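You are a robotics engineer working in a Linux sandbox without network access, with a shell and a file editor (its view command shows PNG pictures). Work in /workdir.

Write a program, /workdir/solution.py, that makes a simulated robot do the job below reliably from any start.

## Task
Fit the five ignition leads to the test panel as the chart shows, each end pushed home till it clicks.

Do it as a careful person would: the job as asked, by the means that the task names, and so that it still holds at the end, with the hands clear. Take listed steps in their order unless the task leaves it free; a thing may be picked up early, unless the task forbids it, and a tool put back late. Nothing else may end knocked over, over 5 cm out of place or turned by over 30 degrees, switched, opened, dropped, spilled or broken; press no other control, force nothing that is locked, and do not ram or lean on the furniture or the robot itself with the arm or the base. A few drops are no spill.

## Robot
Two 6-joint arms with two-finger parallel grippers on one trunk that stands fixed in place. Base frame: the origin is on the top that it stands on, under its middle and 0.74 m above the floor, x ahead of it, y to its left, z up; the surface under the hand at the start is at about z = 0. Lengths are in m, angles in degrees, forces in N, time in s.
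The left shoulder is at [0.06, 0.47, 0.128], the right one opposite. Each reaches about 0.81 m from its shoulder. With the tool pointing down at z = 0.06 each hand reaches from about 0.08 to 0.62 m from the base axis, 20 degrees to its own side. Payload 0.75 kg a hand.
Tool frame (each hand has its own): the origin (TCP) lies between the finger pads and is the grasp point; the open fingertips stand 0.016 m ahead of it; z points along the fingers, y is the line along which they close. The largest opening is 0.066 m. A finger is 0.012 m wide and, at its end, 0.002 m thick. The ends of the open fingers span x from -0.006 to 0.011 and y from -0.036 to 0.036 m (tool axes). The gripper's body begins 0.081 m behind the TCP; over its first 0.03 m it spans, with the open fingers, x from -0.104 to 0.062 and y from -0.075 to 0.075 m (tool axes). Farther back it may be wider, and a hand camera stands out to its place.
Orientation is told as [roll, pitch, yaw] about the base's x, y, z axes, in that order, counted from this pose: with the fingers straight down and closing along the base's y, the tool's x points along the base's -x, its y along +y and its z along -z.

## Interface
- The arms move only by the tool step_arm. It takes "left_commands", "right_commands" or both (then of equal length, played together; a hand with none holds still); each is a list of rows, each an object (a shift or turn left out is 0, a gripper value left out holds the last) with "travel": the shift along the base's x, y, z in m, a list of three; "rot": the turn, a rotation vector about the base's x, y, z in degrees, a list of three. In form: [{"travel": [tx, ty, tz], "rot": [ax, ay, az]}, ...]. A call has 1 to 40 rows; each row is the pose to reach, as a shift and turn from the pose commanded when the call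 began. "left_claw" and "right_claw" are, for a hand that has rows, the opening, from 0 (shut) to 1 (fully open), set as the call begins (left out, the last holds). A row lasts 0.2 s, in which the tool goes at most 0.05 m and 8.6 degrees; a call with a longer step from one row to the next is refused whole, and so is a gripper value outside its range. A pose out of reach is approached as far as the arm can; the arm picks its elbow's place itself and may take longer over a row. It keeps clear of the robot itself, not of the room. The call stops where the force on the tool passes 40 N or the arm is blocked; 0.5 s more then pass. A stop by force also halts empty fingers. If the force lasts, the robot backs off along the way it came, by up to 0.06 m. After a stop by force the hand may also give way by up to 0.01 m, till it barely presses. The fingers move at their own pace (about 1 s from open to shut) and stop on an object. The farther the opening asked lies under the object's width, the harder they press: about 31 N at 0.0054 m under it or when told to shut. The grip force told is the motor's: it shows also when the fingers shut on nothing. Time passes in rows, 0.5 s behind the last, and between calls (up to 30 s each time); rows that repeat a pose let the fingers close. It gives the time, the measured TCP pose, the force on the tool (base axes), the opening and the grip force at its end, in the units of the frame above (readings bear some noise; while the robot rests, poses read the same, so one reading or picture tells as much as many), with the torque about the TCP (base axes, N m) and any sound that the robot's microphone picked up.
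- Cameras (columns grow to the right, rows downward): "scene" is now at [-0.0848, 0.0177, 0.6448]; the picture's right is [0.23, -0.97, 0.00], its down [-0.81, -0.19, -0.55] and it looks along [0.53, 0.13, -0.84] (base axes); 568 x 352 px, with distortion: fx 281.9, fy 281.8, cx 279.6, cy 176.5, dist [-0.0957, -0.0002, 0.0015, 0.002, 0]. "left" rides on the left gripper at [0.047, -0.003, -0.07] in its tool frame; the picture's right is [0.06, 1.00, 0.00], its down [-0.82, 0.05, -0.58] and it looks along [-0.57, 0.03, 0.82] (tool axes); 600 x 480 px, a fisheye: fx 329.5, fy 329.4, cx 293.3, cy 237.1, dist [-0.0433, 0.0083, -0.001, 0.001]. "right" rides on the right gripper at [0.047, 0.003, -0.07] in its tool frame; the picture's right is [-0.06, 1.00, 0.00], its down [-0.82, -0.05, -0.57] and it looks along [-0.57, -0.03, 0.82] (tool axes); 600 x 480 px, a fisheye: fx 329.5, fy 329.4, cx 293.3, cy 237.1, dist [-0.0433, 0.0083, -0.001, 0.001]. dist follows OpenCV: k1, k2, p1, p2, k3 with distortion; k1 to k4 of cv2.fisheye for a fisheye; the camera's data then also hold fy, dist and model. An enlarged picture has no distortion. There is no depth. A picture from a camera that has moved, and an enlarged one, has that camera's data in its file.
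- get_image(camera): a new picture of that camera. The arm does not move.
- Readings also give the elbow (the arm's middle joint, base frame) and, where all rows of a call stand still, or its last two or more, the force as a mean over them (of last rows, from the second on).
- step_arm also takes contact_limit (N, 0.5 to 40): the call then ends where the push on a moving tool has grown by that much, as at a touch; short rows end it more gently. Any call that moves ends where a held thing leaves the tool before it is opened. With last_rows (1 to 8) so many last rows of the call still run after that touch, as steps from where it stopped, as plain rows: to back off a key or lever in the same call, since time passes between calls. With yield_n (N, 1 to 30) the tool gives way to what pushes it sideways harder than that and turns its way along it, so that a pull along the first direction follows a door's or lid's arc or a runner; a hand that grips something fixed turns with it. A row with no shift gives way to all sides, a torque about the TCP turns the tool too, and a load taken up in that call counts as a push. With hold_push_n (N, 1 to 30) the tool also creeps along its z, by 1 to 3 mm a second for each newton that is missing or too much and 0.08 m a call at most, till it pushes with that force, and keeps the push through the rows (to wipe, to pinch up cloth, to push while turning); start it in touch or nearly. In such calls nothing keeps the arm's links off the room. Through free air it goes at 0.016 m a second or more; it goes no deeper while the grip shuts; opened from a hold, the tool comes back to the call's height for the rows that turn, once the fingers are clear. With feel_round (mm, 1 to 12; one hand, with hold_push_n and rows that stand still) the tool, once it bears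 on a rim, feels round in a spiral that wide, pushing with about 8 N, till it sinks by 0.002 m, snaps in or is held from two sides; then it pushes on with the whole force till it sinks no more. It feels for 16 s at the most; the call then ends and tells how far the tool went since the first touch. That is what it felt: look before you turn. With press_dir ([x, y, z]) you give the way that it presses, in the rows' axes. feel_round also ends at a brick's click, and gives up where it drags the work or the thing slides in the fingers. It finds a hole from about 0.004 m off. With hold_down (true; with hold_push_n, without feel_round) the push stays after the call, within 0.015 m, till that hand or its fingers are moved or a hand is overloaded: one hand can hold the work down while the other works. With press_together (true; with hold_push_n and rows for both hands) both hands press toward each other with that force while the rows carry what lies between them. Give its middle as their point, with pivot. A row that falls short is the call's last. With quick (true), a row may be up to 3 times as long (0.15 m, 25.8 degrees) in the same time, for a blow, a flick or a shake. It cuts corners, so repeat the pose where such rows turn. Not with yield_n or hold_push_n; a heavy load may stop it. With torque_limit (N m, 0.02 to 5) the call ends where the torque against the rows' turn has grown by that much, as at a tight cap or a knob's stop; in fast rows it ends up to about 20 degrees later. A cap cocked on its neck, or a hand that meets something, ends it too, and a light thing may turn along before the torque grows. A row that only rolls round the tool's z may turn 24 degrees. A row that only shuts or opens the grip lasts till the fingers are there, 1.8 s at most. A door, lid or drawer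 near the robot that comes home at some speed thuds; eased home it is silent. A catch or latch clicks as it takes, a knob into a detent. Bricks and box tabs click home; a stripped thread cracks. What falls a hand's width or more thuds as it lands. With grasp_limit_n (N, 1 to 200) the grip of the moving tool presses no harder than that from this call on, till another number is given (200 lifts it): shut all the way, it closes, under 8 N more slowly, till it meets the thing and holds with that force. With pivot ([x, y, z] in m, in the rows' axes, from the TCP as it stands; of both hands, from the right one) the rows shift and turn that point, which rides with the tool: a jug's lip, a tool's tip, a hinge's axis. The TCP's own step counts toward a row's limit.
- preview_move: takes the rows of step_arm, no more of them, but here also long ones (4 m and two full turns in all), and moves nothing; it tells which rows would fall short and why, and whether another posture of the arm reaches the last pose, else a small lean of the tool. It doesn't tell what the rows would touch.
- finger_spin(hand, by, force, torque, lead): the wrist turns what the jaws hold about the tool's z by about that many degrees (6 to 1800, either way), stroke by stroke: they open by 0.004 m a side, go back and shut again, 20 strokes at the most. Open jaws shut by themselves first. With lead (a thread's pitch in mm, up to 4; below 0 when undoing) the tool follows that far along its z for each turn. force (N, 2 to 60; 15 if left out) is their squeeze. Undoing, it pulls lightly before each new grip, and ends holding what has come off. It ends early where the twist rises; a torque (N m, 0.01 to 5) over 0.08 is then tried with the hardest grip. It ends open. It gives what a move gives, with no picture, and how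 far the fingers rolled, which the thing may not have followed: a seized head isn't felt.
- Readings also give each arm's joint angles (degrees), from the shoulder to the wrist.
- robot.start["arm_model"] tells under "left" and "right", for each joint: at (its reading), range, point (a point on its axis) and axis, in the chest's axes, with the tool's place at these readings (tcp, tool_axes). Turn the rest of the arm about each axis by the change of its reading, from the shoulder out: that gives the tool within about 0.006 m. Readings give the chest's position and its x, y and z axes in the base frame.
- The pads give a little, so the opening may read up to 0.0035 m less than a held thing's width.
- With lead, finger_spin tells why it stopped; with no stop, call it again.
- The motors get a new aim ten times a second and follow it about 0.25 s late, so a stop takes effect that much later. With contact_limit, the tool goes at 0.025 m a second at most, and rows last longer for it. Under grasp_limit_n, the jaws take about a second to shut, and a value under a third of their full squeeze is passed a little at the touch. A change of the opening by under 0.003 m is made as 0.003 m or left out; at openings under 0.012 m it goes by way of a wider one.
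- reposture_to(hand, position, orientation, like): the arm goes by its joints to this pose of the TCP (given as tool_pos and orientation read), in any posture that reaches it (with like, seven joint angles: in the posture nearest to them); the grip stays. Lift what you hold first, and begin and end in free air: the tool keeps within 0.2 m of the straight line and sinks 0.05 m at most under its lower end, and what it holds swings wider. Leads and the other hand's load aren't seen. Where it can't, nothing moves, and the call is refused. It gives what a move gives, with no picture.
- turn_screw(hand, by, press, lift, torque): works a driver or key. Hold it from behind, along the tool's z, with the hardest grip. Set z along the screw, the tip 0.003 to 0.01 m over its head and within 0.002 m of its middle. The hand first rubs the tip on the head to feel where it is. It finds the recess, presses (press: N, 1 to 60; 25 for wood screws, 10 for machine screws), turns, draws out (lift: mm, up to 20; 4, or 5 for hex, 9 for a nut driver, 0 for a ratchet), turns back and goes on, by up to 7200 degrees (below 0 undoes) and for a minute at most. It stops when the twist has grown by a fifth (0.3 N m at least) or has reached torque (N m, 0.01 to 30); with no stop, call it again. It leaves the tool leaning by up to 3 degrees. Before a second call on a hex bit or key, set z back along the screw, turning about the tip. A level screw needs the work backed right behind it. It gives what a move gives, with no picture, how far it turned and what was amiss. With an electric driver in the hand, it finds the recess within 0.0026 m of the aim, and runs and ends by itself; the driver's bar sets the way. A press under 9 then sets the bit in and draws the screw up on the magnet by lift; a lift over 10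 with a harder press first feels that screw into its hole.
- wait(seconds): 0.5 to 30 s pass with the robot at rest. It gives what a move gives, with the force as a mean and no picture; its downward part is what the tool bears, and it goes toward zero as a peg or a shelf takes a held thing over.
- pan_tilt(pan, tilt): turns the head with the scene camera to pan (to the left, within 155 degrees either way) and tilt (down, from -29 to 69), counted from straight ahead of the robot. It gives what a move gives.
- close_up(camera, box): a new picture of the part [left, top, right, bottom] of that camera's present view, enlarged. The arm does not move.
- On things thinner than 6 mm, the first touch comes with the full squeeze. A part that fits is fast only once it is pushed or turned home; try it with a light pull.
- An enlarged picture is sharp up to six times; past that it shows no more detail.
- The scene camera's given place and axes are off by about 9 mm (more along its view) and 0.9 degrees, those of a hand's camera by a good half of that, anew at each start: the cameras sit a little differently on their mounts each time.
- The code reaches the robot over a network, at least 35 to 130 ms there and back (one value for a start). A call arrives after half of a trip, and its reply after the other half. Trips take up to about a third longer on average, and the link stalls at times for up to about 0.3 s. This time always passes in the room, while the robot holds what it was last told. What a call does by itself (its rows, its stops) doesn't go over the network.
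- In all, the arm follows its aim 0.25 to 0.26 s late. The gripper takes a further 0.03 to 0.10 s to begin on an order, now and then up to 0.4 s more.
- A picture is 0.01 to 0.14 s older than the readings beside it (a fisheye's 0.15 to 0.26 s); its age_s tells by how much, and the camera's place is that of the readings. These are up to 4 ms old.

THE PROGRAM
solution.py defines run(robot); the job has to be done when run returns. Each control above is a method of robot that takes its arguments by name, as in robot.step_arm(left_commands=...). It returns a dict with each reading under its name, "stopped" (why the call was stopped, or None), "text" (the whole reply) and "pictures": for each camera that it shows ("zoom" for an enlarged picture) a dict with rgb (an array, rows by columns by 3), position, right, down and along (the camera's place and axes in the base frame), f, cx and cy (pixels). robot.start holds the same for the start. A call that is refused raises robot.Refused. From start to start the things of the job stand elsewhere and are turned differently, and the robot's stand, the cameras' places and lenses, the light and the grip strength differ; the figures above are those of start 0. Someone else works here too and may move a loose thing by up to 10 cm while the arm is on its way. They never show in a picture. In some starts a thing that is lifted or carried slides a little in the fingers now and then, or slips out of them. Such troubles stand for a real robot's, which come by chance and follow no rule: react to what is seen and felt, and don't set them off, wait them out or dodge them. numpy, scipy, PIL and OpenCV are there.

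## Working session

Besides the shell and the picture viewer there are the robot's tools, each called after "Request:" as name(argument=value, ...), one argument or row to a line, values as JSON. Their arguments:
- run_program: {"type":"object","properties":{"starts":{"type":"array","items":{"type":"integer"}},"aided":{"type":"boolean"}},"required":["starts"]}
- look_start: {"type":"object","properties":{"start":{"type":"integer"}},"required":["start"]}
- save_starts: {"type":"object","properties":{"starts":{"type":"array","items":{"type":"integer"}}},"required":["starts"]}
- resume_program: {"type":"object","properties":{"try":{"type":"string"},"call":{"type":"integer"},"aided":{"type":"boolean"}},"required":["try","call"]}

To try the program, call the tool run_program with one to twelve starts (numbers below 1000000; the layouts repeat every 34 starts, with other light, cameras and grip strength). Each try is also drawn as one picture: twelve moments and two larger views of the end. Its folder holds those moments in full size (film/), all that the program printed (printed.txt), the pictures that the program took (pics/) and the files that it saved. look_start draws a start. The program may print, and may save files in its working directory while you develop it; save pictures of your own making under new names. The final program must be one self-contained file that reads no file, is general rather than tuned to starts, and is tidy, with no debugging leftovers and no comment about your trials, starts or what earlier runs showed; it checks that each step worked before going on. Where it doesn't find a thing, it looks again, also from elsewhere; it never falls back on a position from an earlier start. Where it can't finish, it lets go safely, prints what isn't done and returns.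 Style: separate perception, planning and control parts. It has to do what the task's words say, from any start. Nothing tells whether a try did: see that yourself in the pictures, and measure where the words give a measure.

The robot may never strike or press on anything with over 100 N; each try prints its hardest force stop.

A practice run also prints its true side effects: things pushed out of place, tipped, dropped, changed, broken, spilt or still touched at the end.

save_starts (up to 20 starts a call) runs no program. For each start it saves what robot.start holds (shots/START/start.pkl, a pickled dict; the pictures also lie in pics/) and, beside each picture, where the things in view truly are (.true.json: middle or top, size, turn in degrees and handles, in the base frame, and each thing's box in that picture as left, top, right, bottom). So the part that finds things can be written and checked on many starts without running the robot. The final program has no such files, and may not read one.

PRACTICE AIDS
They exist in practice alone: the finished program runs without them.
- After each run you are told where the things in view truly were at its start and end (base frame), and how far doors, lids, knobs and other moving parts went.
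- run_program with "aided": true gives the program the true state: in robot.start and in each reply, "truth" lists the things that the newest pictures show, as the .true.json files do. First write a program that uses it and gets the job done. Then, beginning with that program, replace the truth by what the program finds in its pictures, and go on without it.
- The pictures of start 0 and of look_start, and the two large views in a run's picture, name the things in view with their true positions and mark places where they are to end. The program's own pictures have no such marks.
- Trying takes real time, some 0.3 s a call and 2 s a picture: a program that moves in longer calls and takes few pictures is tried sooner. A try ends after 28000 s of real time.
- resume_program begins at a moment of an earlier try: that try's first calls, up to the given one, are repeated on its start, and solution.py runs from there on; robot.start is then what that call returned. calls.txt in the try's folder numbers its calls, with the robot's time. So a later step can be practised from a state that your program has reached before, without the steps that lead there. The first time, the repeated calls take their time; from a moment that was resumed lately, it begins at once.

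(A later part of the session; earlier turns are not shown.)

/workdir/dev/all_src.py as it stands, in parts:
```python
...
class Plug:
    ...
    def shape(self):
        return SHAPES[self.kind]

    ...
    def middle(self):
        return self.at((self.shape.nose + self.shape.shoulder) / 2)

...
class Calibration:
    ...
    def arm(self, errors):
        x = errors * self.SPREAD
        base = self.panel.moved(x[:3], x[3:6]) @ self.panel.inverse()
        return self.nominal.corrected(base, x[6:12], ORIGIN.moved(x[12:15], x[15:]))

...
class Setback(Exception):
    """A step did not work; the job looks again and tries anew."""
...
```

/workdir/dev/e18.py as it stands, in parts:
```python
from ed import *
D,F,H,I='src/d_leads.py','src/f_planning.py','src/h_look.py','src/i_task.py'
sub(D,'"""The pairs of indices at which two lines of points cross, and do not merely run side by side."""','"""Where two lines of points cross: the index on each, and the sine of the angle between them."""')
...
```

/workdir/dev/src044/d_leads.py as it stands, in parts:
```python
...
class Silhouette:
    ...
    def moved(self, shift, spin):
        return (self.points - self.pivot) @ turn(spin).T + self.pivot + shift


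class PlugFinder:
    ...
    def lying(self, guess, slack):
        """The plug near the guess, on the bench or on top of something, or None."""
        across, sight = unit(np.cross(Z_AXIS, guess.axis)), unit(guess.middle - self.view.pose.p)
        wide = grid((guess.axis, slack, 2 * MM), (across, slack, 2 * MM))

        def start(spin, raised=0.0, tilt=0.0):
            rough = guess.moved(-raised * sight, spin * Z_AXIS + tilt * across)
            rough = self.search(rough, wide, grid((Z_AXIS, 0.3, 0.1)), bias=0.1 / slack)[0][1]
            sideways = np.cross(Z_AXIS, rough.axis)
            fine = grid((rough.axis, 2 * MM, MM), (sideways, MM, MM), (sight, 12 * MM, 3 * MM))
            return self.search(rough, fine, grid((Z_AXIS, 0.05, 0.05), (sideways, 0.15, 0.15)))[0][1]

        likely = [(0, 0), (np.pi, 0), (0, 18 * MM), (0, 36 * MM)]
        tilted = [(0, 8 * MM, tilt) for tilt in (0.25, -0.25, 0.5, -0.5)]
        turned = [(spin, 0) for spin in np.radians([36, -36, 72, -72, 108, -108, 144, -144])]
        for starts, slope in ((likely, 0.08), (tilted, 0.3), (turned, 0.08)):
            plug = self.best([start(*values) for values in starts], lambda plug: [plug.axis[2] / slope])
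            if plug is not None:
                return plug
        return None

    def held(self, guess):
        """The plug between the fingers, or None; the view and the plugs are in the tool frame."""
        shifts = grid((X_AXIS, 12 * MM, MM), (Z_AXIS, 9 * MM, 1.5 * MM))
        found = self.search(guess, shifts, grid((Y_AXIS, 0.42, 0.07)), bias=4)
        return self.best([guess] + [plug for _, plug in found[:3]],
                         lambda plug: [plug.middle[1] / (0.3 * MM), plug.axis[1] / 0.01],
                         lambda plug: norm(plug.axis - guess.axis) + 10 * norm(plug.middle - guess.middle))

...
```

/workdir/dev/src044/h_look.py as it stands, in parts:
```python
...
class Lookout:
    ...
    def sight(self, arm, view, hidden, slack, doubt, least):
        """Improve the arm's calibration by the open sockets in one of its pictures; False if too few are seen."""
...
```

```bash
cd /workdir && cat src/f_planning.py
```

```text
# ======================================================================================
# Planning: clearance
# ======================================================================================


def box_surface(*spans):
    lines = [np.linspace(low, high, int((high - low) / 14) + 2) for low, high in spans]
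    points = np.array(list(itertools.product(*lines)))
    return points[np.any((points == np.min(spans, 1)) | (points == np.max(spans, 1)), axis=1)]


# The hand behind its fingers as balls in the tool frame: x, y, z and radius.
HAND_BODY = MM * np.r_[
    np.pad(box_surface((-40, 40), (-75, 75), (-111, -81)), ((0, 0), (0, 1))),
    np.pad(box_surface((-104, -40), (-30, 30), (-125, -81)), ((0, 0), (0, 1))),
    [(47, 0, -70, 22), (52, 0, -90, 25), (0, 0, -135, 45), (0, 0, -170, 45), (0, 0, -200, 48)]]


def finger_balls(opening):
    corners = np.array([finger_corners(opening, z) for z in np.r_[16:-33:-6, -42:-82:-10] * MM])
    points = np.concatenate([corners, (corners[:, :, :2] + corners[:, :, 2:]) / 2], 2).reshape(-1, 3)
    return np.pad(points, ((0, 0), (0, 1)))


def plug_balls(plug):
    return np.c_[np.linspace(plug.tip, plug.rear, 6), np.full(6, plug.shape.radius)]


def rod_distances(points, a, b):
    along = np.clip((points - a) @ (b - a) / ((b - a) @ (b - a)), 0, 1)
    return np.linalg.norm(points - a - along[:, None] * (b - a), axis=1)


class Room:
    """What the hands have to keep off: the panel with its plugs, the chart, the wall and the robot."""

    ROBOT = [(np.zeros(3), 0.7 * Z_AXIS, 0.05)] + [
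        (np.array([0.06, y, -0.1]), np.array([0.06, y, 0.08]), 0.11) for y in (-0.47, 0.47)]
    MIDDLE, HALF_FRONT = 55 * MM, 200 * MM

    def __init__(self, panel):
        self.panel = panel
        self.plugged = set()

    def seated(self, socket):
        """A plug as it sits when it is home in that socket."""
        kind = PLUG_FOR[socket]
        return Plug(kind, SOCKETS[socket] + SHAPES[kind].nose * X_AXIS, X_AXIS).carried_by(self.panel)

    def fitted_plugs(self, but=None):
        return [self.seated(socket) for socket in self.plugged if socket != but]

    def outward(self, point, side):
        """How far a point is from the middle of the panel, toward one side."""
        return side * (self.panel.local(point)[1] - self.MIDDLE)

    def in_front(self, plug):
        """Whether a lying plug is where the leads will hang."""
        return abs(self.outward(plug.middle, 1)) < self.HALF_FRONT

    def under_leads(self, point, margin, but=None):
        """Whether the fitted leads, whose loops narrow toward the robot, hang over this point of the bench."""
        x, y, _ = self.panel.local(point)
        span = [SOCKETS[socket][1] for socket in self.plugged if socket != but]
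        margin += 0.7 * min(x + 60 * MM, 0)
        return bool(span) and x > -175 * MM and min(span) - margin < y < max(span) + margin

    def swept(self, lead, socket, points):
        """The share of these points that a lead is dragged over on its way to the socket."""
        goal = self.panel.apply(SOCKETS[socket] - 0.12 * X_AXIS)[:2]
        hull = cv2.convexHull(np.vstack([*lead.parts, goal]).astype(np.float32))
        return np.mean([cv2.pointPolygonTest(hull, point, False) > 0 for point in points.tolist()])

    def on_bench(self, point, margin=0.0):
        return BENCH_SIDES[0] + margin < self.panel.local(point)[1] < BENCH_SIDES[1] - margin

    def solids(self):
        """Hulls round what may hide the bench."""
        boxes = [self.panel.apply(list(itertools.product(*box))) for box in PANEL_BOXES[:5]]
        mast = np.array(list(itertools.product((-0.06, 0.045), (-0.05, 0.05), (0, 0.3))))
        return boxes + [mast] + [plug_hull(plug, 2 * MM) for plug in self.fitted_plugs()]

    def gap(self, frame, balls, but=None):
        """The least distance from balls, given in a frame, to anything but the bench and the plug in one socket."""
        points, radii = frame.apply(balls[:, :3]), balls[:, 3]
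        local = self.panel.local(points)[:, None]
        outside = np.maximum(PANEL_BOXES[..., 0] - local, local - PANEL_BOXES[..., 1])
        gaps = np.where(outside.max(2) > 0, np.linalg.norm(np.maximum(outside, 0), axis=2), outside.max(2)).min(1)
        for a, b, radius in self.ROBOT + [(plug.tip, plug.rear, plug.shape.radius) for plug in self.fitted_plugs(but)]:
            gaps = np.minimum(gaps, rod_distances(points, a, b) - radius)
        return float(np.min(gaps - radii))

    def gaps(self, model, angles, opening, but=None, held=None):
        """How far the fingers with their load are from things, and the rest of the arm from these and the bench."""
        tool, points, _ = model.chain(angles)
        forearm = np.c_[tool.local(np.linspace(points[4], points[2], 5)), np.full(5, 45 * MM)]
        body = np.r_[HAND_BODY, forearm]
        height = np.min(tool.apply(body[:, :3])[:, 2] - body[:, 3])
        fingers = finger_balls(opening)
        if held is not None:
            fingers = np.r_[fingers, plug_balls(held)]
        return self.gap(tool, fingers, but), min(self.gap(tool, body, but), height)


def shortfall(value, wanted):
    return max(0.0, 1 - value / wanted) ** 2


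def strain(angles):
    """Cost of a posture that is stretched out or has its wrist nearly straight."""
    return 4 * shortfall(angles[2] - 0.4, 0.45) + 3 * shortfall(angles[4] - 0.2, 0.5)


# ======================================================================================
# Planning: fitting a plug
# ======================================================================================

@dataclass(frozen=True, eq=False)
class Fit:
    """How the hand stands when the plug that it holds is home."""
    pose: Pose
    inward: np.ndarray
    roll: float
    cost: float

    @property
    def up(self):
        """Square to the plug, the way in which the fingers come off it."""
        return unit(np.cross(self.inward, self.pose.R[:, 1]))

    def drawn(self, back, up=0.0):
        return self.pose.moved(up * self.up - back * self.inward)


def grip_frame(plug, pitch, roll, depth):
    """The tool's pose for a grip on a lying plug, with the fingertips level with its underside."""
    R = align(heading(yaw_of(plug.axis)), plug.axis) @ tool_axes(yaw_of(plug.axis), pitch, roll)
    upright = tool_axes(0, pitch)
    tips = FINGER_OUTLINE[2:4] @ upright.T
    offset = [-tips[:, 0].mean() + 3 * MM, 0, -tips[:, 2].min() - plug.shape.radius]
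    return Pose(plug.at(depth) + R @ upright.T @ offset, R)


def usual_depth(kind):
    return SHAPES[kind].shoulder - (12 if kind == "boot" else 9) * MM


def usual_hold(kind, pitch):
    """A plug in the tool frame, as a grip with this pitch should leave it."""
    plug = Plug(kind, np.zeros(3), X_AXIS)
    return plug.seen_from(grip_frame(plug, pitch, 0.0, usual_depth(kind)))


def levelled(held):
    """The tool's axes at which the held plug points along x and the fingers close along y."""
    across = unit(Y_AXIS - held.axis[1] * held.axis)
    return np.array([held.axis, across, np.cross(held.axis, across)])


def release_opening(kind):
    return 2 * SHAPES[kind].radius + 5 * MM


def plan_fit(room, model, side, held, socket, rolls=range(-15, 66, 5)):
    """The best roll about the held plug's axis for pushing it into the socket, or None."""
    seated = room.seated(socket)
    upright = room.panel.R @ levelled(held)
    best = None
    for roll in sorted(rolls, key=abs):
        if best is not None and (roll / 50) ** 2 > best.cost:
            break
        R = turn(seated.axis * np.radians(-side * roll)) @ upright
        pose = Pose(seated.tip - R @ held.tip, R)
        angles = model.posture(pose.moved(np.array([12, 0, 8]) * MM))
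        if angles is None:
            continue
        fingers, body = room.gaps(model, model.inverse(pose, angles), release_opening(held.kind), but=socket)
        cost = strain(angles) + 6 * shortfall(fingers, 5 * MM) + 6 * shortfall(body, 20 * MM) + (roll / 50) ** 2
        if fingers > 0 and body > 4 * MM and (best is None or cost < best.cost):
            best = Fit(pose, seated.axis, roll, cost)
    return best


# ======================================================================================
# Planning: gripping a plug
# ======================================================================================

HOVER, ABOVE = 45 * MM, 20 * MM


@dataclass(frozen=True, eq=False)
class Grip:
    """How the hand takes a lying plug: its lean, how far behind the tip, and from where it comes."""
    plug: Plug
    pitch: float
    roll: float
    depth: float
    cost: float
    standoff: np.ndarray
    gaps: tuple = (5 * MM, 5 * MM)     # between the plug and the open fingers, on its right and on its left
    crowding: float = 0.0              # from 0 to 1, how likely the fingers are to catch something else too

    @property
    def radius(self):
        return float(np.interp(self.depth, *self.plug.shape.profile.T))

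    @property
    def opening(self):
        return sum(self.gaps) + 2 * self.radius

    @property
    def across(self):
        return unit(np.cross(Z_AXIS, self.plug.axis))

    @property
    def centred(self):
        """The tool's pose with the plug midway between the fingers, and the lower one clear of the bench."""
        dip = self.plug.shape.radius * abs(np.sin(np.radians(self.roll)))
        air = max(self.plug.middle[2] - self.plug.shape.radius - 4 * MM, 0)
        return grip_frame(self.plug, self.pitch, self.roll, self.depth).moved(max(dip - air, 0) * Z_AXIS)

    @property
    def held(self):
        return self.plug.seen_from(self.centred)

    @property
    def pose(self):
        return self.centred.moved((self.gaps[1] - self.gaps[0]) / 2 * self.across)

    @property
    def above(self):
        return self.pose.moved(ABOVE * Z_AXIS)

    @property
    def hover(self):
        return self.pose.moved(HOVER * Z_AXIS + self.standoff)

    def holds(self, opening):
        """Whether shut fingers that stand this wide have what they were meant to take."""
        return -4 * MM < opening - 2 * self.radius < 0.5 * MM

    def sweep(self, side, near, far):
        """Rows of points beside the plug, between two distances from it, that a fingertip passes over."""
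        middle = self.plug.at(self.depth) - (self.plug.shape.radius - 3 * MM) * Z_AXIS
        rows = middle + side * (self.radius + np.arange(near, far, MM))[:, None] * self.across
        return rows[:, None] + grid((self.plug.axis, 7 * MM, 1.75 * MM))


def fitting_holds(room, model, side, kind, socket):
    """Pitch, roll, depth and cost of the grips from which a plug can go into the socket."""
    holds = []
    for pitch in (20, 26, 33, 40):
        fit = plan_fit(room, model, side, usual_hold(kind, pitch), socket)
        if fit is not None:
            holds += [(pitch, roll, usual_depth(kind), fit.cost + ((pitch - 26) / 20) ** 2 + (roll / 14) ** 2)
                      for roll in (0, -10, 10, -18, 18, -28, 28, -38, 38)]
    return holds


def shifting_holds(room, plug):
    """For some places on a lying plug, the grips there that only serve to lay it elsewhere.

    Its cable will do as well, except where that of a fitted lead might be taken for it.
    """
    shape = plug.shape
    depths = [(usual_depth(plug.kind), 0.0), (shape.nose + 6 * MM, 0.5)]
    if not any(room.under_leads(point, 25 * MM) for point in (plug.rear, plug.at(shape.length + 28 * MM))):
        depths += [(shape.length + 12 * MM, 0.7), (shape.length + 28 * MM, 1.2)]
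    return [[(pitch, roll, depth, cost + abs(pitch - 20) / 40 + abs(roll) / 20)
             for pitch in (-25, 0, 20, 36) for roll in (0, -15, 15, -30, 30)] for depth, cost in depths]


def place_fingers(grip, sight):
    """The grip with the depth and gaps at which the shutting fingers meet the least of what the sight shows.

    Where something lies close beside the plug, the finger leaves no gap and wedges in between the two.
    """
    stray = 0.12 * max(grip.depth - grip.plug.shape.length, 0)     # by which a cable may leave the plug's line

    def best_gap(option, side):
        gaps = []
        for gap in (5 * MM, 3.5 * MM, 0):
            points = option.sweep(side, stray + sight.BLUR, stray + max(gap + 3 * MM, sight.BLUR + MM))
            share = sight.clutter(points).mean(1).max()
            gaps.append((share + 20 * (5 * MM - gap), share, stray + gap))
        return min(gaps)

    options = []
    for shift in (0, -3 * MM, 3 * MM):
        option = replace(grip, depth=grip.depth + shift)
        costs, shares, gaps = zip(*(best_gap(option, side) for side in (-1, 1)))
        options.append((sum(costs) + 20 * abs(shift), replace(option, gaps=gaps, crowding=np.tanh(3 * sum(shares)))))
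    return min(options, key=lambda option: option[0])[1]


def plan_grip(room, model, plug, holds):
    """The best of these holds for a lying plug, or None. Near the panel the hand comes from in front of it."""
    standoffs = [(12 * MM * plug.axis, 0.0)] + [(-back * MM * room.panel.R[:, 0], back / 100) for back in (15, 40)]
    options = [Grip(plug, pitch, roll, depth, cost + extra, standoff)
               for pitch, roll, depth, cost in holds for standoff, extra in standoffs]
    best = None
    for grip in sorted(options, key=lambda grip: grip.cost):
        if best is not None and grip.cost > best.cost:
            break
        postures = [model.posture(pose) for pose in (grip.pose, grip.above, grip.hover.moved(10 * MM * Z_AXIS))]
        if any(angles is None for angles in postures) or abs(postures[0][5] - postures[2][5]) > 1:
            continue
        fingers, body = np.min([room.gaps(model, angles, grip.opening) for angles in postures], 0)
        cost = grip.cost + strain(postures[2]) / 2 + 4 * shortfall(fingers, 10 * MM) + 4 * shortfall(body, 20 * MM)
        cost += 2 * (room.gap(grip.hover, plug_balls(grip.held)) < 2 * MM)
        if fingers > MM and body > 5 * MM and (best is None or cost < best.cost):
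            best = replace(grip, cost=cost)
    return best


@dataclass(frozen=True, eq=False)
class Rest:
    """Where a plug had best be laid: how far out from the panel's middle, and near which point of its cable."""
    outward: float = 0.26
    tether: np.ndarray = None


def plan_rest(room, model, bench, held, side, rest):
    """The tool's pose for laying a held plug on a free spot on the arm's side, or None.

    The farther out, the farther ahead it has to lie, because of the arm's own foot.
    """
    outward = np.clip(rest.outward, 0.26, 0.5)
    home = room.panel.apply([-0.08 + 0.6 * (outward - 0.26), room.MIDDLE + side * outward, held.shape.radius])
    options = []
    for shift in grid((X_AXIS, 0.15, 0.025), (Y_AXIS, 0.2, 0.025)):
        for yaw in (0, 25, 50):
            plug = Plug(held.kind, home + shift, heading(side * yaw))
            along = np.linspace(plug.tip, plug.rear, 5)
            if room.on_bench(plug.tip, 0.08) and (rest.tether is None or norm(plug.rear - rest.tether) < 0.2):
                free = min(bench.at("room", along).min(), 20 * MM) * (1 - bench.at("unseen", along).max())
                options.append((norm(shift) / 0.05 + abs(yaw - 30) / 60 - free / 0.008 + 4 * room.in_front(plug), plug))
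    for _, plug in sorted(options, key=lambda option: option[0]):
        R = align(X_AXIS, plug.axis) @ levelled(held)
        pose = Pose(plug.tip - R @ held.tip, R)
        angles = model.posture(pose.moved(0.06 * Z_AXIS))
        if angles is not None:
            fingers, body = room.gaps(model, model.inverse(pose, angles), 30 * MM)
            if fingers > 20 * MM and body > 5 * MM:
                return pose
    return None


def plan_station(room, model, place):
    """A pose near this place from which the hand's camera looks down on the bench, or None."""
    for shift in sorted(grid((X_AXIS, 0.04, 0.04), (Y_AXIS, 0.12, 0.04), (Z_AXIS, 0.04, 0.04)), key=norm):
        for pitch in (12, 0, 25):
            pose = Pose(place + shift, tool_axes(0, pitch))
            angles = model.posture(pose)
            if angles is not None and min(room.gaps(model, angles, FULL_OPENING)) > 30 * MM:
                return pose
    return None


# ======================================================================================
# Planning: routes
# ======================================================================================


def line(model, start, goal, step=20 * MM):
    """Postures from start to goal that keep the tool on a straight line where the arm can."""
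    a, b = model.forward(start).p, model.forward(goal).p
    count = int(max(norm(b - a) / step, np.abs(goal - start).max() / 0.12)) + 1
    path = []
    for share in np.linspace(0, 1, count + 1)[1:-1]:
        seed = start + share * (goal - start)
        angles = model.inverse(Pose(a + share * (b - a), model.forward(seed).R), seed)
        path.append(seed if angles is None or angles[2] < 0.35 else angles)
    return path + [goal]


def shifted_posture(model, angles, shift):
    """The posture with the tool shifted, drawn in toward the shoulder if need be; or None."""
    pose = model.forward(angles).moved(shift)
    inward = unit((model.points[1] - pose.p) * [1, 1, 0])
    for step in np.arange(0, 0.13, 0.015):
        other = model.posture(pose.moved(step * inward))
        if other is not None and abs(other[5] - angles[5]) < 2:
            return other
    return None


def plan_route(room, model, start, goal, opening, held, height):
    """Postures from start to goal by way of a cruising height, in front of the panel if need be; or None."""

    def vias(angles, level, front):
        place = room.panel.local(model.forward(angles).p)
        lift, back = max(level - place[2], 0) * Z_AXIS, min(front - place[0], 0) * room.panel.R[:, 0]
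        first = back if place[2] < CAP_HEIGHT else lift
        return [shifted_posture(model, angles, shift) for shift in (first, lift + back) if norm(shift) > 5 * MM]

    def clearance(path):
        return min(min(room.gaps(model, angles, opening, held=held)) for angles in path)

    wanted = min(20 * MM, clearance([start, goal]) - MM)
    best, best_gap = None, min(3 * MM, wanted - 3 * MM)
    for level, front in itertools.product((height, height + 0.05, height + 0.1), (1.0, -0.08, -0.13)):
        stops = [start, *vias(start, level, front), *vias(goal, level, front)[::-1], goal]
        stops = [angles for angles in stops if angles is not None]
        legs = [line(model, a, b) for a, b in zip(stops, stops[1:]) if norm(a - b) > 1e-6]
        path = sum(legs, []) or [goal]
        gap = clearance(path)
        if gap > best_gap:
            best, best_gap = path, gap
        if gap >= wanted:
            break
    return best
```

```bash
cd /workdir && cat src/h_look.py src/b_parts.py
```

```text
# ======================================================================================
# Looking: taking the pictures that perception works on
# ======================================================================================


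def zoom_box(view, points, margin):
    pixels = view.project(np.reshape(points, (-1, 3)))
    low = np.clip(pixels.min(0) - margin, 0, view.size - 40)
    high = np.clip(pixels.max(0) + margin, low + 40, view.size)
    return [int(value) for value in (*low, *high)]


@dataclass
class Survey:
    """The plugs on the bench."""
    hanging: dict       # each half-fitted lead, with its free end first, by the socket that holds it
    leads: list         # the leads that lie there with both ends
    single: list        # the plugs whose other end is not known
    margins: dict       # by how much each free end is likelier than any other plug
    complete: bool      # whether as many plugs are seen as are left

    def doubtful(self, socket):
        return self.margins[socket] < (2.5 if self.complete else 5)

    def sure(self, socket):
        return self.margins[socket] > (6 if self.complete else 14)


class Lookout:
    """Finds the panel, calibrates the arms on it, and keeps track of the leads."""

    FINGER_BOX, HELD_BOX, BENCH_BOX = [170, 100, 430, 360], [170, 80, 430, 340], [60, 0, 540, 330]
    WIDEST_ZOOM = 480
    HALF_BENCH = np.array([(0, 0, 0), (0.66, 0, 0), (0.66, 0.64, 0), (0.16, 0.58, 0)])
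    # For calibration: sideways from the panel's middle, distance, yaw and roll.
    VIEWPOINTS = [(0.02, 0.2, -10, 0), (0.06, 0.2, 0, 10), (0, 0.16, -30, 0), (0.03, 0.15, 0, 30), (0.07, 0.15, 10, 0)]
    # For a second look at the bench: the hand's place, from the panel's middle toward its own side.
    STATIONS = [(-0.13, 0.1), (-0.16, 0.3), (-0.16, 0.0)]

    def __init__(self, robot, arms):
        self.robot, self.arms = robot, arms
        self.room = self.scene = self.bench = None
        self.traced = []        # the leads that were last seen lying with both ends
        self.untouched = []     # the plugs as they lay before the half-fitted lead was begun

    def scene_picture(self, points, margin=0):
        reply = self.robot.close_up(camera="scene", box=zoom_box(self.scene, points, margin))
        return View(reply["pictures"]["zoom"], self.scene.pose)

    def hand_picture(self, arm, box, tool):
        """The sharpest picture of a box, with the camera placed for this pose of the tool, and the fingers' mask."""
        if box[2] - box[0] > self.WIDEST_ZOOM:
            view = View(self.robot.get_image(camera=arm.hand)["pictures"][arm.hand], tool @ arm.mount)
        else:
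            view = View(self.robot.close_up(camera=arm.hand, box=box)["pictures"]["zoom"], tool @ arm.mount)
        return view, finger_mask(view, tool, arm.opening)

    def clear_view(self, but=None):
        for arm in self.arms.values():
            if arm is not but:
                arm.park(self.room)

    # ---- the panel

    def find_panel(self):
        """Place the panel by its sockets, and the scene camera by the panel."""
        for pan, tilt in ((0, 60), (5, 56), (-5, 63), (0, 52)):
            self.robot.pan_tilt(pan=pan, tilt=tilt)
            self.scene = View(self.robot.get_image(camera="scene")["pictures"]["scene"])
            guess = guess_panel(self.scene)
            view = self.scene_picture(guess.apply(list(SOCKETS.values())), 10)
            seen = sight_sockets(view, blank(view), guess, list(SOCKETS), 30 * MM, (0.03, 0.02))
            if seen is not None and len(seen.names) >= 7:
                place = view.pose @ seen.camera.inverse()
                panel = Pose(place.apply(SOCKETS["middle"]) * [1, 1, 0], turn(rotvec(place.R) * Z_AXIS))
                self.scene, self.room = self.scene.at(panel @ seen.camera), Room(panel)
                note("panel", panel.p * 1000, yaw_of(panel.R[:, 0]), len(seen.names))  # DEV
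                return self.room
        raise Setback("the test panel is not to be seen")

    def sight(self, arm, view, hidden, slack, doubt, least):
        """Improve the arm's calibration by the open sockets in one of its pictures; False if too few are seen."""
        names = [name for name in SOCKETS if name not in self.room.plugged]
        fill_hulls(hidden, view, [plug_hull(plug) for plug in self.room.fitted_plugs()])
        seen = sight_sockets(view, hidden, self.room.panel, names, slack, doubt)
        if seen is None or len(seen.names) < least:
            note("  no sighting", seen and seen.names)  # DEV
            return False
        centre, before = seen.points.mean(0), arm.pose  # DEV
        arm.calibration.add(arm.angles, arm.mount, seen)
        note("  sighted", seen.names if len(seen.names) < 4 else len(seen.names), (arm.pose.apply(before.local(self.room.panel.apply(centre))) - self.room.panel.apply(centre)) * 1000)  # DEV
        return True

    def viewpoint(self, arm, aside, distance, yaw, roll):
        """A pose from which the hand's camera sees that part of the panel above the fingertips, or None."""
        panel = self.room.panel
        for lean in range(roll, 50, 10):
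            R = panel.R @ tool_axes(arm.side * yaw, 35, -arm.side * lean)
            sight = R @ turn(-0.26 * Y_AXIS) @ Z_AXIS
            pose = Pose(panel.apply([0, 0.04 + arm.side * aside, 0.075]) - distance * sight - R @ arm.mount.p, R)
            if arm.model.posture(pose.moved(0.015 * Z_AXIS)) is not None:
                return pose
        return None

    def locate_hand_camera(self, arm):
        """Find the camera's place on the hand from the fingers, against one background or another."""
        for shift in ((0, 0, 0), (0.04, -0.1 * arm.side, -0.06), (-0.03, -0.16 * arm.side, -0.1)):
            if any(shift):
                arm.go(arm.parking.moved(shift))
            view, _ = self.hand_picture(arm, self.FINGER_BOX, ORIGIN)
            mount = locate_camera_on_hand(view, arm.mount, arm.opening)
            note(arm.hand, "mount", mount and arm.mount.to(mount)[:3] * 1000)  # DEV
            if mount is not None:
                return mount
        raise Setback(f"the {arm.hand} camera does not see its fingers")

    def calibrate(self, arm):
        """Learn where the arm truly is by looking at the sockets from several sides."""
        arm.mount = self.locate_hand_camera(arm)
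        arm.calibration = Calibration(arm.nominal, self.room.panel)
        places = self.room.panel.apply(list(SOCKETS.values()))
        count = 0
        for number, viewpoint in enumerate(self.VIEWPOINTS * 2):
            pose = self.viewpoint(arm, *viewpoint)
            if pose is None or number >= len(self.VIEWPOINTS) and count >= 4:
                continue
            arm.travel(self.room, pose, 0.0, opening=FULL_OPENING)
            slack, doubt, least = (14 * MM, (0.006, 0.03), 3) if count else (55 * MM, (0.02, 0.07), 7)
            lens = arm.lens.at(arm.pose @ arm.mount)
            near = places[np.abs(lens.project(places) - lens.centre)[:, 0] < 230]
            box = zoom_box(lens, near, (slack + 8 * MM) * lens.pixels_per_metre(near.mean(0)))
            count += self.sight(arm, *self.hand_picture(arm, box, arm.pose), slack, doubt, least)
        arm.park(self.room)
        if count < 2:
            raise Setback(f"the {arm.hand} camera does not find the sockets")

    def plug_gaps(self, sockets):
        """For those of these sockets that are seen to hold their kind of plug, how far it stands out."""
        self.clear_view()
        view = self.scene_picture(self.room.panel.apply(list(SOCKETS.values()) + [(-0.07, 0, 0.05)]), 10)
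        finder = PlugFinder(view, blank(view))
        seen = sight_sockets(view, blank(view), self.room.panel, list(SOCKETS), 3 * MM, (0.001, 0.002))
        gaps = {}
        for socket in sockets:
            score, gap = finder.standing_out(self.room.seated(socket))
            open_hole = seen is not None and socket in seen.names
            if score < 0.4 or gap > 2.5 * MM: note("    gap", socket, round(score, 2), round(gap * 1000), open_hole)  # DEV
            if score > (0.45 if open_hole else 0.25 if socket in self.room.plugged else 0.33):
                gaps[socket] = gap
        return gaps

    # ---- the leads

    def bench_pictures(self, arm, look):
        """The bench from the head; from the second look on, also from one of the hand's stations."""
        self.clear_view()
        solids = self.room.solids() + [solid for other in self.arms.values() for solid in other.solids()]
        views = [self.scene_picture(self.HALF_BENCH * [1, side, 1]) for side in (1, -1)]
        pictures = [(view, fill_hulls(blank(view), view, solids)) for view in views]
        x, y = self.STATIONS[(look - 1) % len(self.STATIONS)]
        pose = look and plan_station(self.room, arm.model, self.room.panel.apply([x, 0.04 + y * arm.side, 0.22]))
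        if pose:
            arm.travel(self.room, pose, 0.2, opening=FULL_OPENING)
            view, hidden = self.hand_picture(arm, self.BENCH_BOX, arm.pose)
            hidden[hidden.any(1).argmax() - 5:] = 1
            pictures.insert(0, (view, fill_hulls(hidden, view, self.room.solids()[1:])))
        return pictures

    def loose_plugs(self):
        """The plugs on the bench, of each kind no more than are left to fit."""
        left = [kind for socket, kind in PLUG_FOR.items() if socket not in self.room.plugged]
        seen = [plug for plug in self.bench.plugs() if self.room.on_bench(plug.tip)]
        return [plug for kind in SHAPES for plug in [plug for plug in seen if plug.kind == kind][:left.count(kind)]]

    def raised_ends(self, sockets):
        return {socket: self.bench.shadow(self.room.seated(socket)) for socket in sockets}

    def survey(self, arm, half_fitted, look):
        """Find the plugs on the bench, and follow the cables from the sockets of the half-fitted leads."""
        self.bench = BenchMap(self.bench_pictures(arm, look))
        plugs, raised = self.loose_plugs(), self.raised_ends(half_fitted)
        if not raised:
            self.untouched = plugs + (self.untouched if look else [])
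        options = [self.remembered(lead) if lead.ends[1] in plugs else self.dragged(lead)
                   for lead in self.bench.leads(plugs, list(raised.values())) if lead.ends[0] in plugs]
        gain, leads = best_pairing(options)
        self.traced = [lead for lead in leads
                       if lead.ends[1] in plugs and (lead.cost < UNTRACED or lead.ends[1].kind == "grey")]
        hanging = {socket: lead for socket, end in raised.items() for lead in leads if lead.ends[1] is end}
        margins = {socket: gain - best_pairing([other for other in options if other is not hanging.get(socket)])[0]
                   for socket in raised}
        placed = {end for lead in [*hanging.values(), *self.traced] for end in lead.ends}
        note("survey", look, len(plugs), "plugs", [round(lead.cost) for lead in leads], np.round(list(margins.values()), 1))  # DEV
        return Survey(hanging, self.traced, [plug for plug in plugs if plug not in placed],
                      margins, len(plugs) + len(self.room.plugged) == len(SOCKETS))

    def remembered(self, lead):
        """A lead whose ends have not moved is still the one that was traced before."""
        for old in self.traced:
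            if all(any(same_place(end, other) for other in old.ends) for end in lead.ends) and old.cost < lead.cost:
                return replace(old, ends=lead.ends)
        return lead

    def has_moved(self, plug):
        return not any(same_place(plug, other) for other in self.untouched)

    def dragged(self, lead):
        """The free end of a half-fitted lead has been dragged along, so a plug that has not moved is hardly it."""
        return replace(lead, cost=lead.cost + (-5 if self.has_moved(lead.ends[0]) else 20))

    def undermost(self, leads):
        """Those of the leads that another one lies on."""
        found = []
        for lead, other in itertools.combinations(leads, 2):
            evidence = 0.0
            for first, second in itertools.product(lead.parts, other.parts):
                for i, j, sine in crossings(first, second):
                    view = self.scene_picture(np.r_[first[i], 0] + grid((X_AXIS, 0.07, 0.07), (Y_AXIS, 0.07, 0.07)))
                    ratio = roughness(view, first, i) / roughness(view, second, j)
                    evidence += ramp(sine, 0.15, 0.7) * np.clip(np.log(ratio), -2, 2)
                    note("    cross", round(sine, 2), round(np.log(ratio), 1))  # DEV
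            if evidence: note("  crossing", self.room.panel.local(lead.ends[0].tip)[:2] * 1000, self.room.panel.local(other.ends[0].tip)[:2] * 1000, round(evidence, 1))  # DEV
            if abs(evidence) > 0.2:
                found.append(lead if evidence > 0 else other)
        return found

    def riders(self, hanging, leads):
        """Those of the leads that have been dragged along on top of a half-fitted one."""
        moved = [lead for lead in leads if any(map(self.has_moved, lead.ends))]
        return [lead for lead in moved if hanging in self.undermost([hanging, lead])]

    def two_leads(self, sockets, half_fitted):
        """Whether the cables of the last survey make plainly more sense if this pair of sockets is not joined."""
        raised = list(self.raised_ends(sockets + half_fitted).values())
        leads = self.bench.leads(self.loose_plugs(), raised)
        others, strays, joint = ([lead for lead in leads if len({*lead.ends} & {*raised[:2]}) == n] for n in range(3))
        plain = [lead for lead in strays if lead.cost < UNTRACED / 3]
        if plain: note("  wiring", sockets, round(best_pairing(others + plain)[0] - best_pairing(others + joint)[0], 1))  # DEV
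        return best_pairing(others + plain)[0] > best_pairing(others + joint)[0] + 3.5

    def lying_plug(self, arm, guess, slack):
        """The plug under the hovering hand, and the finder that tells what lies round it."""
        box = zoom_box(arm.lens.at(arm.pose @ arm.mount), guess.middle, 150)
        finder = PlugFinder(*self.hand_picture(arm, box, arm.pose))
        plug = finder.lying(guess, slack)
        if plug is None or any(norm(plug.middle - fitted.middle) < 14 * MM for fitted in self.room.fitted_plugs()):
            raise Setback("the plug is no longer where it was seen")
        note("  lying", (plug.middle - guess.middle) * 1000, round(wrap(yaw_of(plug.axis) - yaw_of(guess.axis))), plug.middle * 1000)  # DEV
        finder.hidden |= Silhouette(finder.view, plug, finder.hidden).mask
        return plug, finder

    def measure_hold(self, arm, at_socket=False):
        """See how the plug sits in the fingers, if need be from higher up; before a socket, also where that is."""
        if arm.opening < 2 * arm.held.shape.radius - 4 * MM:
            raise Setback("the fingers do not hold the plug by its body")
        for lift in (0, 20 * MM, 20 * MM):
            if lift:
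                arm.go(arm.pose.moved(lift * Z_AXIS))
            view, hidden = self.hand_picture(arm, self.HELD_BOX, ORIGIN)
            held = PlugFinder(view, hidden).held(arm.held)
            if held is not None:
                break
        else:
            raise Setback("the plug is not seen between the fingers")
        note("  held", arm.opening, (held.tip - arm.held.tip) * 1000, np.degrees(np.cross(arm.held.axis, held.axis)))  # DEV
        arm.held = held
        if at_socket:
            hidden |= Silhouette(view, held, hidden).mask
            self.sight(arm, view.at(arm.pose @ arm.mount), hidden, 4 * MM, (0.002, 0.01), 1)


# ======================================================================================
# The parts: their shapes, and what the chart asks for
# ======================================================================================


def tower(angle):
    return 0.0, 31 * np.cos(np.radians(angle)), 31 * np.sin(np.radians(angle))


# Panel frame: origin on the bench under the mouth of the middle tower, x into the sockets.
CAP_HEIGHT = 80 * MM
SOCKETS = {name: np.array(place) * MM + CAP_HEIGHT * Z_AXIS for name, place in {
    "1": (4, 210, -16), "2": (4, 168, -16), "3": (4, 126, -16), "4": (4, 84, -16),
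    "white": tower(20), "yellow": tower(110), "green": tower(200), "blue": tower(290),
    "middle": (0, 0, 0), "coil": (0, -88, -8)}.items()}
OUTERMOST = "1", "coil"

# The chart's leads from the bottom of the cap upward, so that no plug is in the fingers' way.
# Each has the hand that fits it best and its two ends, in the order in which they are best fitted.
CHART = [("left", (("boot", "2"), ("orange", "blue"))),
         ("right", (("orange", "green"), ("boot", "4"))),
         ("right", (("grey", "coil"), ("grey", "middle"))),
         ("left", (("boot", "1"), ("orange", "white"))),
         ("left", (("boot", "3"), ("orange", "yellow")))]
PLUG_FOR = {socket: kind for _, ends in CHART for kind, socket in ends}

# Solid parts of the panel and of what stands round it: x, y and z from and to.
PANEL_BOXES = np.array([
    (13, 103, -135, 254, 0, 7),         # foot plate
    (4, 44, 60, 236, 42, 97),           # block with the spark plugs
    (0, 44, -45, 45, 35, 125),          # distributor cap
    (0, 44, -112, -64, 48, 96),         # coil
    (42, 50, -119, 238, 0, 147),        # board
    (100, 275, 196, 224, 0, 120),       # legs of the chart
    (100, 275, -106, -78, 0, 120),
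    (186, 275, -156, 274, 113, 600),    # chart
    (312, 500, -900, 900, 0, 900),      # wall
]).reshape(-1, 3, 2) * MM
BENCH_SIDES = -500 * MM, 660 * MM


def hole_radius(name):
    return (5.6 if name.isdigit() else 4.15) * MM


@dataclass(frozen=True, eq=False)
class PlugShape:
    """A turned part: (distance from the tip, radius), ending in a stub of its cable."""
    profile: np.ndarray
    nose: float
    shoulder: float
    length: float
    radius: float
    nose_radius: float


def plug_shape(nose, nose_radius, shoulder, radius, neck):
    length = shoulder + 10
    profile = [(0, nose_radius - 0.8), (0.8, nose_radius), (nose, nose_radius), (nose, radius - 0.6),
               (nose + 0.6, radius), (shoulder, radius), (shoulder + neck, 5.4), (length, 4), (length, 3),
               (length + 12, 3)]
    return PlugShape(np.array(profile) * MM, *np.array([nose, shoulder, length, radius, nose_radius]) * MM)


SHAPES = {"boot": plug_shape(22, 5.4, 56, 8.5, 3),
          "orange": plug_shape(14, 4.0, 40, 7.5, 2),
          "grey": plug_shape(14, 4.0, 40, 7.5, 2)}

# Outline of the +y fingertip as the hand camera sees it (tool frame, y from the pad).
FINGER_OUTLINE = np.array([(14.3, 14.4, -12.0), (9.1, 1.45, 15.9), (9.1, -0.1, 15.9),
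                           (-0.9, -0.1, 16.0), (-11.3, 2.8, -12.5)]) * MM
FULL_OPENING = 66 * MM
CABLE_LENGTH = 385 * MM


def finger_corners(opening, z):
    """Corners of the two fingers' cross-sections at a tool-frame z."""
    back = 16 * MM - z
    x = -0.9 * MM - min(0.365 * back, 18 * MM), 9.1 * MM + min(0.186 * back, 10 * MM)
    y = opening / 2, opening / 2 + 1.5 * MM + min(0.46 * back, 22 * MM)
    return np.array([[(a, side * b, z) for a in x for b in y] for side in (-1, 1)])


@dataclass(frozen=True, eq=False)
class Plug:
    """One end of a lead: its tip, and the direction in which that points."""
    kind: str
    tip: np.ndarray
    axis: np.ndarray

    @property
    def shape(self):
        return SHAPES[self.kind]

    @property
    def middle(self):
        return self.at((self.shape.nose + self.shape.shoulder) / 2)

    @property
    def rear(self):
        return self.at(self.shape.length)

    def at(self, depth):
        return self.tip - depth * self.axis

    def seen_from(self, frame):
        return self.carried_by(frame.inverse())

    def carried_by(self, frame):
        return Plug(self.kind, frame.apply(self.tip), frame.R @ self.axis)

    def moved(self, shift, spin):
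        """Shifted, and turned about the middle of its body."""
        R = turn(spin)
        return Plug(self.kind, self.middle + shift + R @ (self.tip - self.middle), R @ self.axis)
```

```bash
cd /workdir && cat dev/dn.py; ls -d runs/* 2>/dev/null | tail -3; ls | head -30
```

```text
import sys,glob,re,pickle,numpy as np
np.set_printoptions(precision=1,suppress=True,linewidth=200)
rows=[]
for f in sorted(glob.glob('/workdir/runs/03[3-9]*/notes.txt')+glob.glob('/workdir/runs/04*/notes.txt')):
    if len(sys.argv)>1 and not any(a in f for a in sys.argv[1:]): continue
    try: log=pickle.load(open(f.replace('notes.txt','log.pkl'),'rb'))
    except Exception: continue
    g=None
    for l in open(f):
        w=l.split()
        if len(w)>1 and w[1]=='grip': g=w[2:5]
        if len(w)>1 and w[1]=='lying': z=float(re.findall(r'-?\d+\.?\d*',l)[-1])
        if len(w)>1 and w[1]=='down':
            i=int(w[0][1:-1]); n=[float(x) for x in re.findall(r'-?\d+\.?\d*',l)][1:]
            if i+1>=len(log): continue
            k,r=log[i+1][1:]; h='left' if 'left_commands' in k else 'right'
            rows.append((f.split('/')[-2],i,g,z,np.array(n[:3]),np.array(n[3:6]),np.array(r[h+'_wrist_force']),(r['stopped'] or '')[60:90]))
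F=np.array([np.linalg.norm(r[5]) for r in rows]); G=np.array([np.linalg.norm(r[6]) for r in rows])
print(len(rows),np.percentile(F,[10,50,75,90,97,100]),np.percentile(G,[10,50,75,90,97,100]))
for r,a,b in zip(rows,F,G):
    if a>17 or b>25 or r[7]: print(*r)
runs/044_start426
runs/044_start435
runs/044_start437
__pycache__
dev
pics
runs
shots
solution.py
src
start0
view
```

```bash
cd /workdir && cat > dev/dz.py <<'E'
import sys,glob,re,numpy as np
np.set_printoptions(precision=1,suppress=True,linewidth=200)
rows=[]
for f in sorted(glob.glob('/workdir/runs/03[0-9]*/notes.txt')+glob.glob('/workdir/runs/04*/notes.txt')):
    kind=None
    for l in open(f):
        w=l.split()
        if len(w)>2 and w[1] in('left','right') and w[2] in('boot','orange','grey'): kind=w[2]
        if len(w)>1 and w[1]=='grip': g=w[2:4]
        if len(w)>1 and w[1]=='lying': z=float(re.findall(r'-?\d+\.?\d*',l)[-1])
        if len(w)>1 and w[1]=='down':
            n=[float(x) for x in re.findall(r'-?\d+\.?\d*',l)][1:]
            rows.append((z-(8.5 if kind=='boot' else 7.5),n[2],n[5],f.split('/')[-2],w[0],kind,g))
rows.sort()
Z=np.array([r[:3] for r in rows])
print(len(rows),np.percentile(Z[:,0],[0,1,5,25,50,75,95]))
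for lo,hi in zip([-20,-4,-3,-2,-1,0,1,2,3],[-4,-3,-2,-1,0,1,2,3,5]):
    m=(Z[:,0]>=lo)&(Z[:,0]<hi)
    if m.any(): print(lo,hi,m.sum(),'dz',Z[m,1].mean().round(1),'F',Z[m,2].mean().round(1),Z[m,2].max())
for r in rows[:12]: print(*r)
E
python dev/dz.py
```

```text
1144 [-4.2 -0.5  0.3  1.1  1.7  2.6  6.9]
-20 -4 1 dz 6.3 F 17.2 17.2
-3 -2 1 dz 6.5 F 14.4 14.4
-2 -1 3 dz 4.0 F 18.6 22.6
-1 0 32 dz 2.9 F 8.6 24.5
0 1 193 dz 1.1 F 11.1 28.6
1 2 447 dz 0.6 F 10.2 27.7
2 3 236 dz 0.4 F 8.4 28.3
3 5 135 dz 0.3 F 6.6 19.8
-4.2 6.3 17.2 034_start156 [181] grey ['26', '0']
-2.5999999999999996 6.5 14.4 033_start122 [155] grey ['33', '18']
-2.0 4.0 19.1 039_start323 [188] grey ['33', '0']
-1.9000000000000004 4.2 22.6 039_start325 [196] grey ['26', '0']
-1.4000000000000004 3.8 14.2 044_start398 [1251] boot ['20', '28']
-0.9000000000000004 1.3 5.0 034_start188 [225] boot ['26', '0']
-0.7000000000000002 1.1 1.6 039_start324 [227] boot ['26', '0']
-0.7000000000000002 1.7 9.8 044_start398 [825] boot ['26', '0']
-0.7000000000000002 2.2 18.1 032_start86 [443] boot ['26', '0']
-0.5999999999999996 2.3 15.9 044_start398 [1496] boot ['20', '-10']
-0.5 0.3 8.1 038_start312 [87] orange ['26', '0']
-0.5 1.0 7.0 032_start86 [220] boot ['26', '0']
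```

```bash
cd /workdir && grep -n -v rating runs/044_start398/notes.txt | awk '/orange white/ && !p {p=1} p{print; n++} n>42{exit}' | cut -c1-170
```

```text
176:[237] left orange white [ 18.3 248.7   7.5] -2  2.1
179:[239]   lying [-5.5 -2.   9.4] 2 [324.9 125.6  16.9]
181:[241]   lying [ 0.1 -0.   0. ] 0 [325.1 125.5  16.9]
182:[241]   grip 40 -18 0.031 [5. 5.] 0.0 4.32 
183:[243]   down [ 0.   0.7 -2. ] [ 1.1 -1.   2.1]
184:[244]   shut 0.013
187:[249]   held 0.013 [-1.5  0.5  2.7] [-0.1  9.7 -0.1]
189:[252]   held 0.0128 [-1.9  0.1  4.3] [-0.7  3.2 -0.6]
190:[252]   no sighting None
191:[252]   fit white 5 0.01 0 0
192:[254]    set [-2.9  0.4  0.3] [-0.1  0.1] [-0.4 10.4  1.1] 
193:[255]    wiggle 4 [ 9.3  1.9 -1.4] [-0.4 -0. ] [-3.   1.8 -0.2] 
194:[256]    push 10 [10.5 -0.3 -2.1] [-0.1 -0.1] [-10.8   7.3  -2.4] 
195:[258]    push 14 [13.1 -0.6 -2.9] [ 0.2 -0.3] [-15.3  -4.9  -0.2] 
196:[260]    push 14 [13.4 -0.7 -2.8] [-0.3 -0.6] [-15.6   6.8  -0.6] 
197:[262]    push 18 [13.5  0.1 -3.3] [-0.2 -0.7] [-1.6  6.5 -0.8] 
198:[264]    push 22 [13.5  0.2 -3.4] [-0.2  0.1] [-0.1  7.2 -0.2] 
199:[266]    push 24 [13.6 -0.4 -4.1] [-0.3 -0.2] [-0.7  6.8 -0.8] 
200:[269]    pull 0 [13.   0.2 -4.3] [0.1 0.1] [  3.8 -14.5  -1.3] 
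201:[270]    pull 3 [-8.5 -8.9 -6.1] [ 0.6 -1.7] [  1.2 -10.1  -1.4] 
204:[276]   held 0.0128 [ 1.8 -0.3 -3. ] [ 0.5 -0.4  0.4]
205:[276]   no sighting None
206:[276]   fit white 10 0.04 0 0
207:[278]    set [-2.9 -0.4  1.5] [ 0.2 -0. ] [-0.7  5.3 -0.5] 
208:[279]    wiggle 4 [5.6 1.2 1.4] [-0.3 -0.2] [-5.4  7.7 -1.7] 
209:[280]    push 10 [ 5.7 -0.6  1.8] [ 0.1 -0.1] [-13.4  15.   -1.7] 
210:[282]    push 14 [ 5.6 -1.4  1.4] [ 0.1 -0.1] [-17.7  12.2  -1.2] 
211:[284]    push 18 [ 5.9 -0.3  0.5] [-0.1  0.1] [-0.7  6.  -0.4] 
212:[286]    push 22 [ 5.7 -0.9  0.7] [-0.2 -0.4] [-0.1  5.5 -0.8] 
213:[288]    push 24 [ 6.2 -1.9 -1.9] [-0.3 -0.7] [ 0.   4.2 -0.9] 
214:[290]    push 24 [ 6.7 -0.6 -1.9] [-0.1 -0.1] [-1.7  7.5 -0.7] 
215:[292]    push 26 [ 6.8 -0.9 -2. ] [ 0.  -0.1] [-0.8  4.9 -0.9] 
216:[294]    push 26 [ 8.4 -0.7 -4.6] [-0.5 -0.7] [-1.1  6.5 -1.1] 
217:[297]    pull 0 [ 4.3 -1.   0.9] [0.2 0.3] [ 0.2  3.  -2.1] 
218:[298]    pull 0 [-0.1 -1.6 -1.5] [-0.1  0. ] [ 1.8 -9.1 -2.4] 
221:[304]   held 0.0128 [-11.8   0.   12.9] [ 0.  -0.1  0. ]
222:[304]   no sighting None
223:[304]   fit white 5 0.01 0 1.5
224:[306]    set [-3.9 -1.1  4.3] [0. 0.] [-0.7  5.8  1.2] 
225:[307]    wiggle 4 [24.8 10.8  3. ] [-0.8  1.7] [-0.5  8.   0.1] 
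226:[309]    pull 0 [20.3  1.4  1.2] [0.  0.1] [-1.8  9.9  0.5] 
227:[310]    pull 0 [16.2  0.9 -1.7] [ 0.1 -0.1] [ 1.5 -7.9 -0.5] 
228:[311]    pull 0 [11.9  0.2 -2.6] [-0.2 -0.2] [  3.2 -11.   -1.7] 
```

```bash
cd /workdir && cat > dev/hp.py <<'E'
import sys,glob,re,numpy as np
rows=[]
for f in sorted(glob.glob('/workdir/runs/03[0-9]*/notes.txt')+glob.glob('/workdir/runs/04*/notes.txt')):
    cur=None
    for l in open(f):
        w=l.split()
        if len(w)<2: continue
        if w[1]=='grip': cur=dict(run=f.split('/')[-2],at=w[0],p0=float(w[2]),p=float(w[2]),fits=0,click=False,pf=None,sock=None,nos=0); rows.append(cur)
        if cur is None: continue
        if w[1] in('left','right'): cur=None; continue
        if w[1]=='held':
            n=[float(x) for x in re.findall(r'-?\d+\.?\d*',l)]
            cur['p']+=n[-2]
        if w[1]=='no' and not cur['fits']: cur['nos']=1
        if w[1]=='fit':
            cur['fits']+=1; cur['sock']=w[2]
            if cur['pf'] is None: cur['pf']=cur['p']
        if 'snap' in l: cur['click']=True
R=[r for r in rows if r['fits']]
for lo,hi in zip([0,15,23,30,37,42,46],[15,23,30,37,42,46,90]):
    m=[r for r in R if lo<=r['pf']<hi]
    print(lo,hi,len(m),'first try',sum(r['fits']==1 and r['click'] for r in m),'click',sum(r['click'] for r in m),'nosight',sum(r['nos'] for r in m))
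for r in R:
    if r['pf']>=41 or r['fits']>1: print(r['run'],r['at'],r['sock'],r['p0'],round(r['pf']),r['fits'],r['click'],r['nos'])
E
python dev/hp.py
```

```text
0 15 1 first try 0 click 0 nosight 1
15 23 132 first try 128 click 131 nosight 11
23 30 715 first try 692 click 704 nosight 55
30 37 64 first try 62 click 62 nosight 13
37 42 6 first try 6 click 6 nosight 5
42 46 0 first try 0 click 0 nosight 0
46 90 5 first try 0 click 2 nosight 3
031_start117 [295] 3 20.0 21 2 True 0
031_start62 [67] blue 26.0 27 3 True 0
031_start63 [126] blue 26.0 25 2 False 0
032_start92 [346] white 26.0 27 2 True 0
033_start120 [537] 3 26.0 26 2 True 0
033_start129 [87] blue 26.0 25 2 True 0
033_start130 [236] 1 40.0 50 2 True 1
033_start151 [171] coil 33.0 53 2 True 0
033_start160 [509] white 26.0 26 2 True 0
036_start156 [156] white 26.0 47 1 False 0
036_start156 [513] yellow 20.0 16 2 True 0
037_start156 [128] yellow 26.0 26 2 True 1
038_start306 [164] coil 26.0 26 2 True 0
038_start313 [304] 3 26.0 26 2 True 0
039_start318 [111] green 20.0 18 2 True 0
039_start327 [33] 2 26.0 26 2 True 0
039_start327 [135] 4 26.0 25 2 True 0
041_start335 [474] 3 26.0 26 2 True 0
041_start403 [354] yellow 26.0 24 2 True 0
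042_start335 [752] yellow 26.0 26 2 False 0
044_start398 [241] white 40.0 53 6 False 1
044_start398 [1042] white 33.0 52 6 False 1
```

```bash
cd /workdir && python - <<'E'
import re
def sub(f,a,b):
    t=open(f).read(); assert t.count(a)==1,(f,t.count(a)); open(f,'w').write(t.replace(a,b))
sub('src/d_leads.py','''            if plug is not None:
                return plug
        return None
''','''            if plug is not None:
                sunk = max(plug.shape.radius - plug.middle[2], 0)     # it is no farther off than the bench
                return plug.moved(sunk / sight[2] * sight, np.zeros(3))
        return None
''')
sub('src/h_look.py','''        arm.held = held
        if at_socket:
''','''        arm.held = held
        if held.axis[2] > self.END_ON:
            raise Setback("the plug has turned in the fingers so that its nose is hidden")
        if at_socket:
''')
sub('src/h_look.py','''    WIDEST_ZOOM = 480
''','''    WIDEST_ZOOM = 480
    END_ON = np.sin(np.radians(45))     # a held plug that points more along the fingers is seen from behind
''')
E
dev/build.sh logproxy; python dev/names.py | head
```

```text
2440 solution.py
undefined set()
unused []
long [(2440, 148)]
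```

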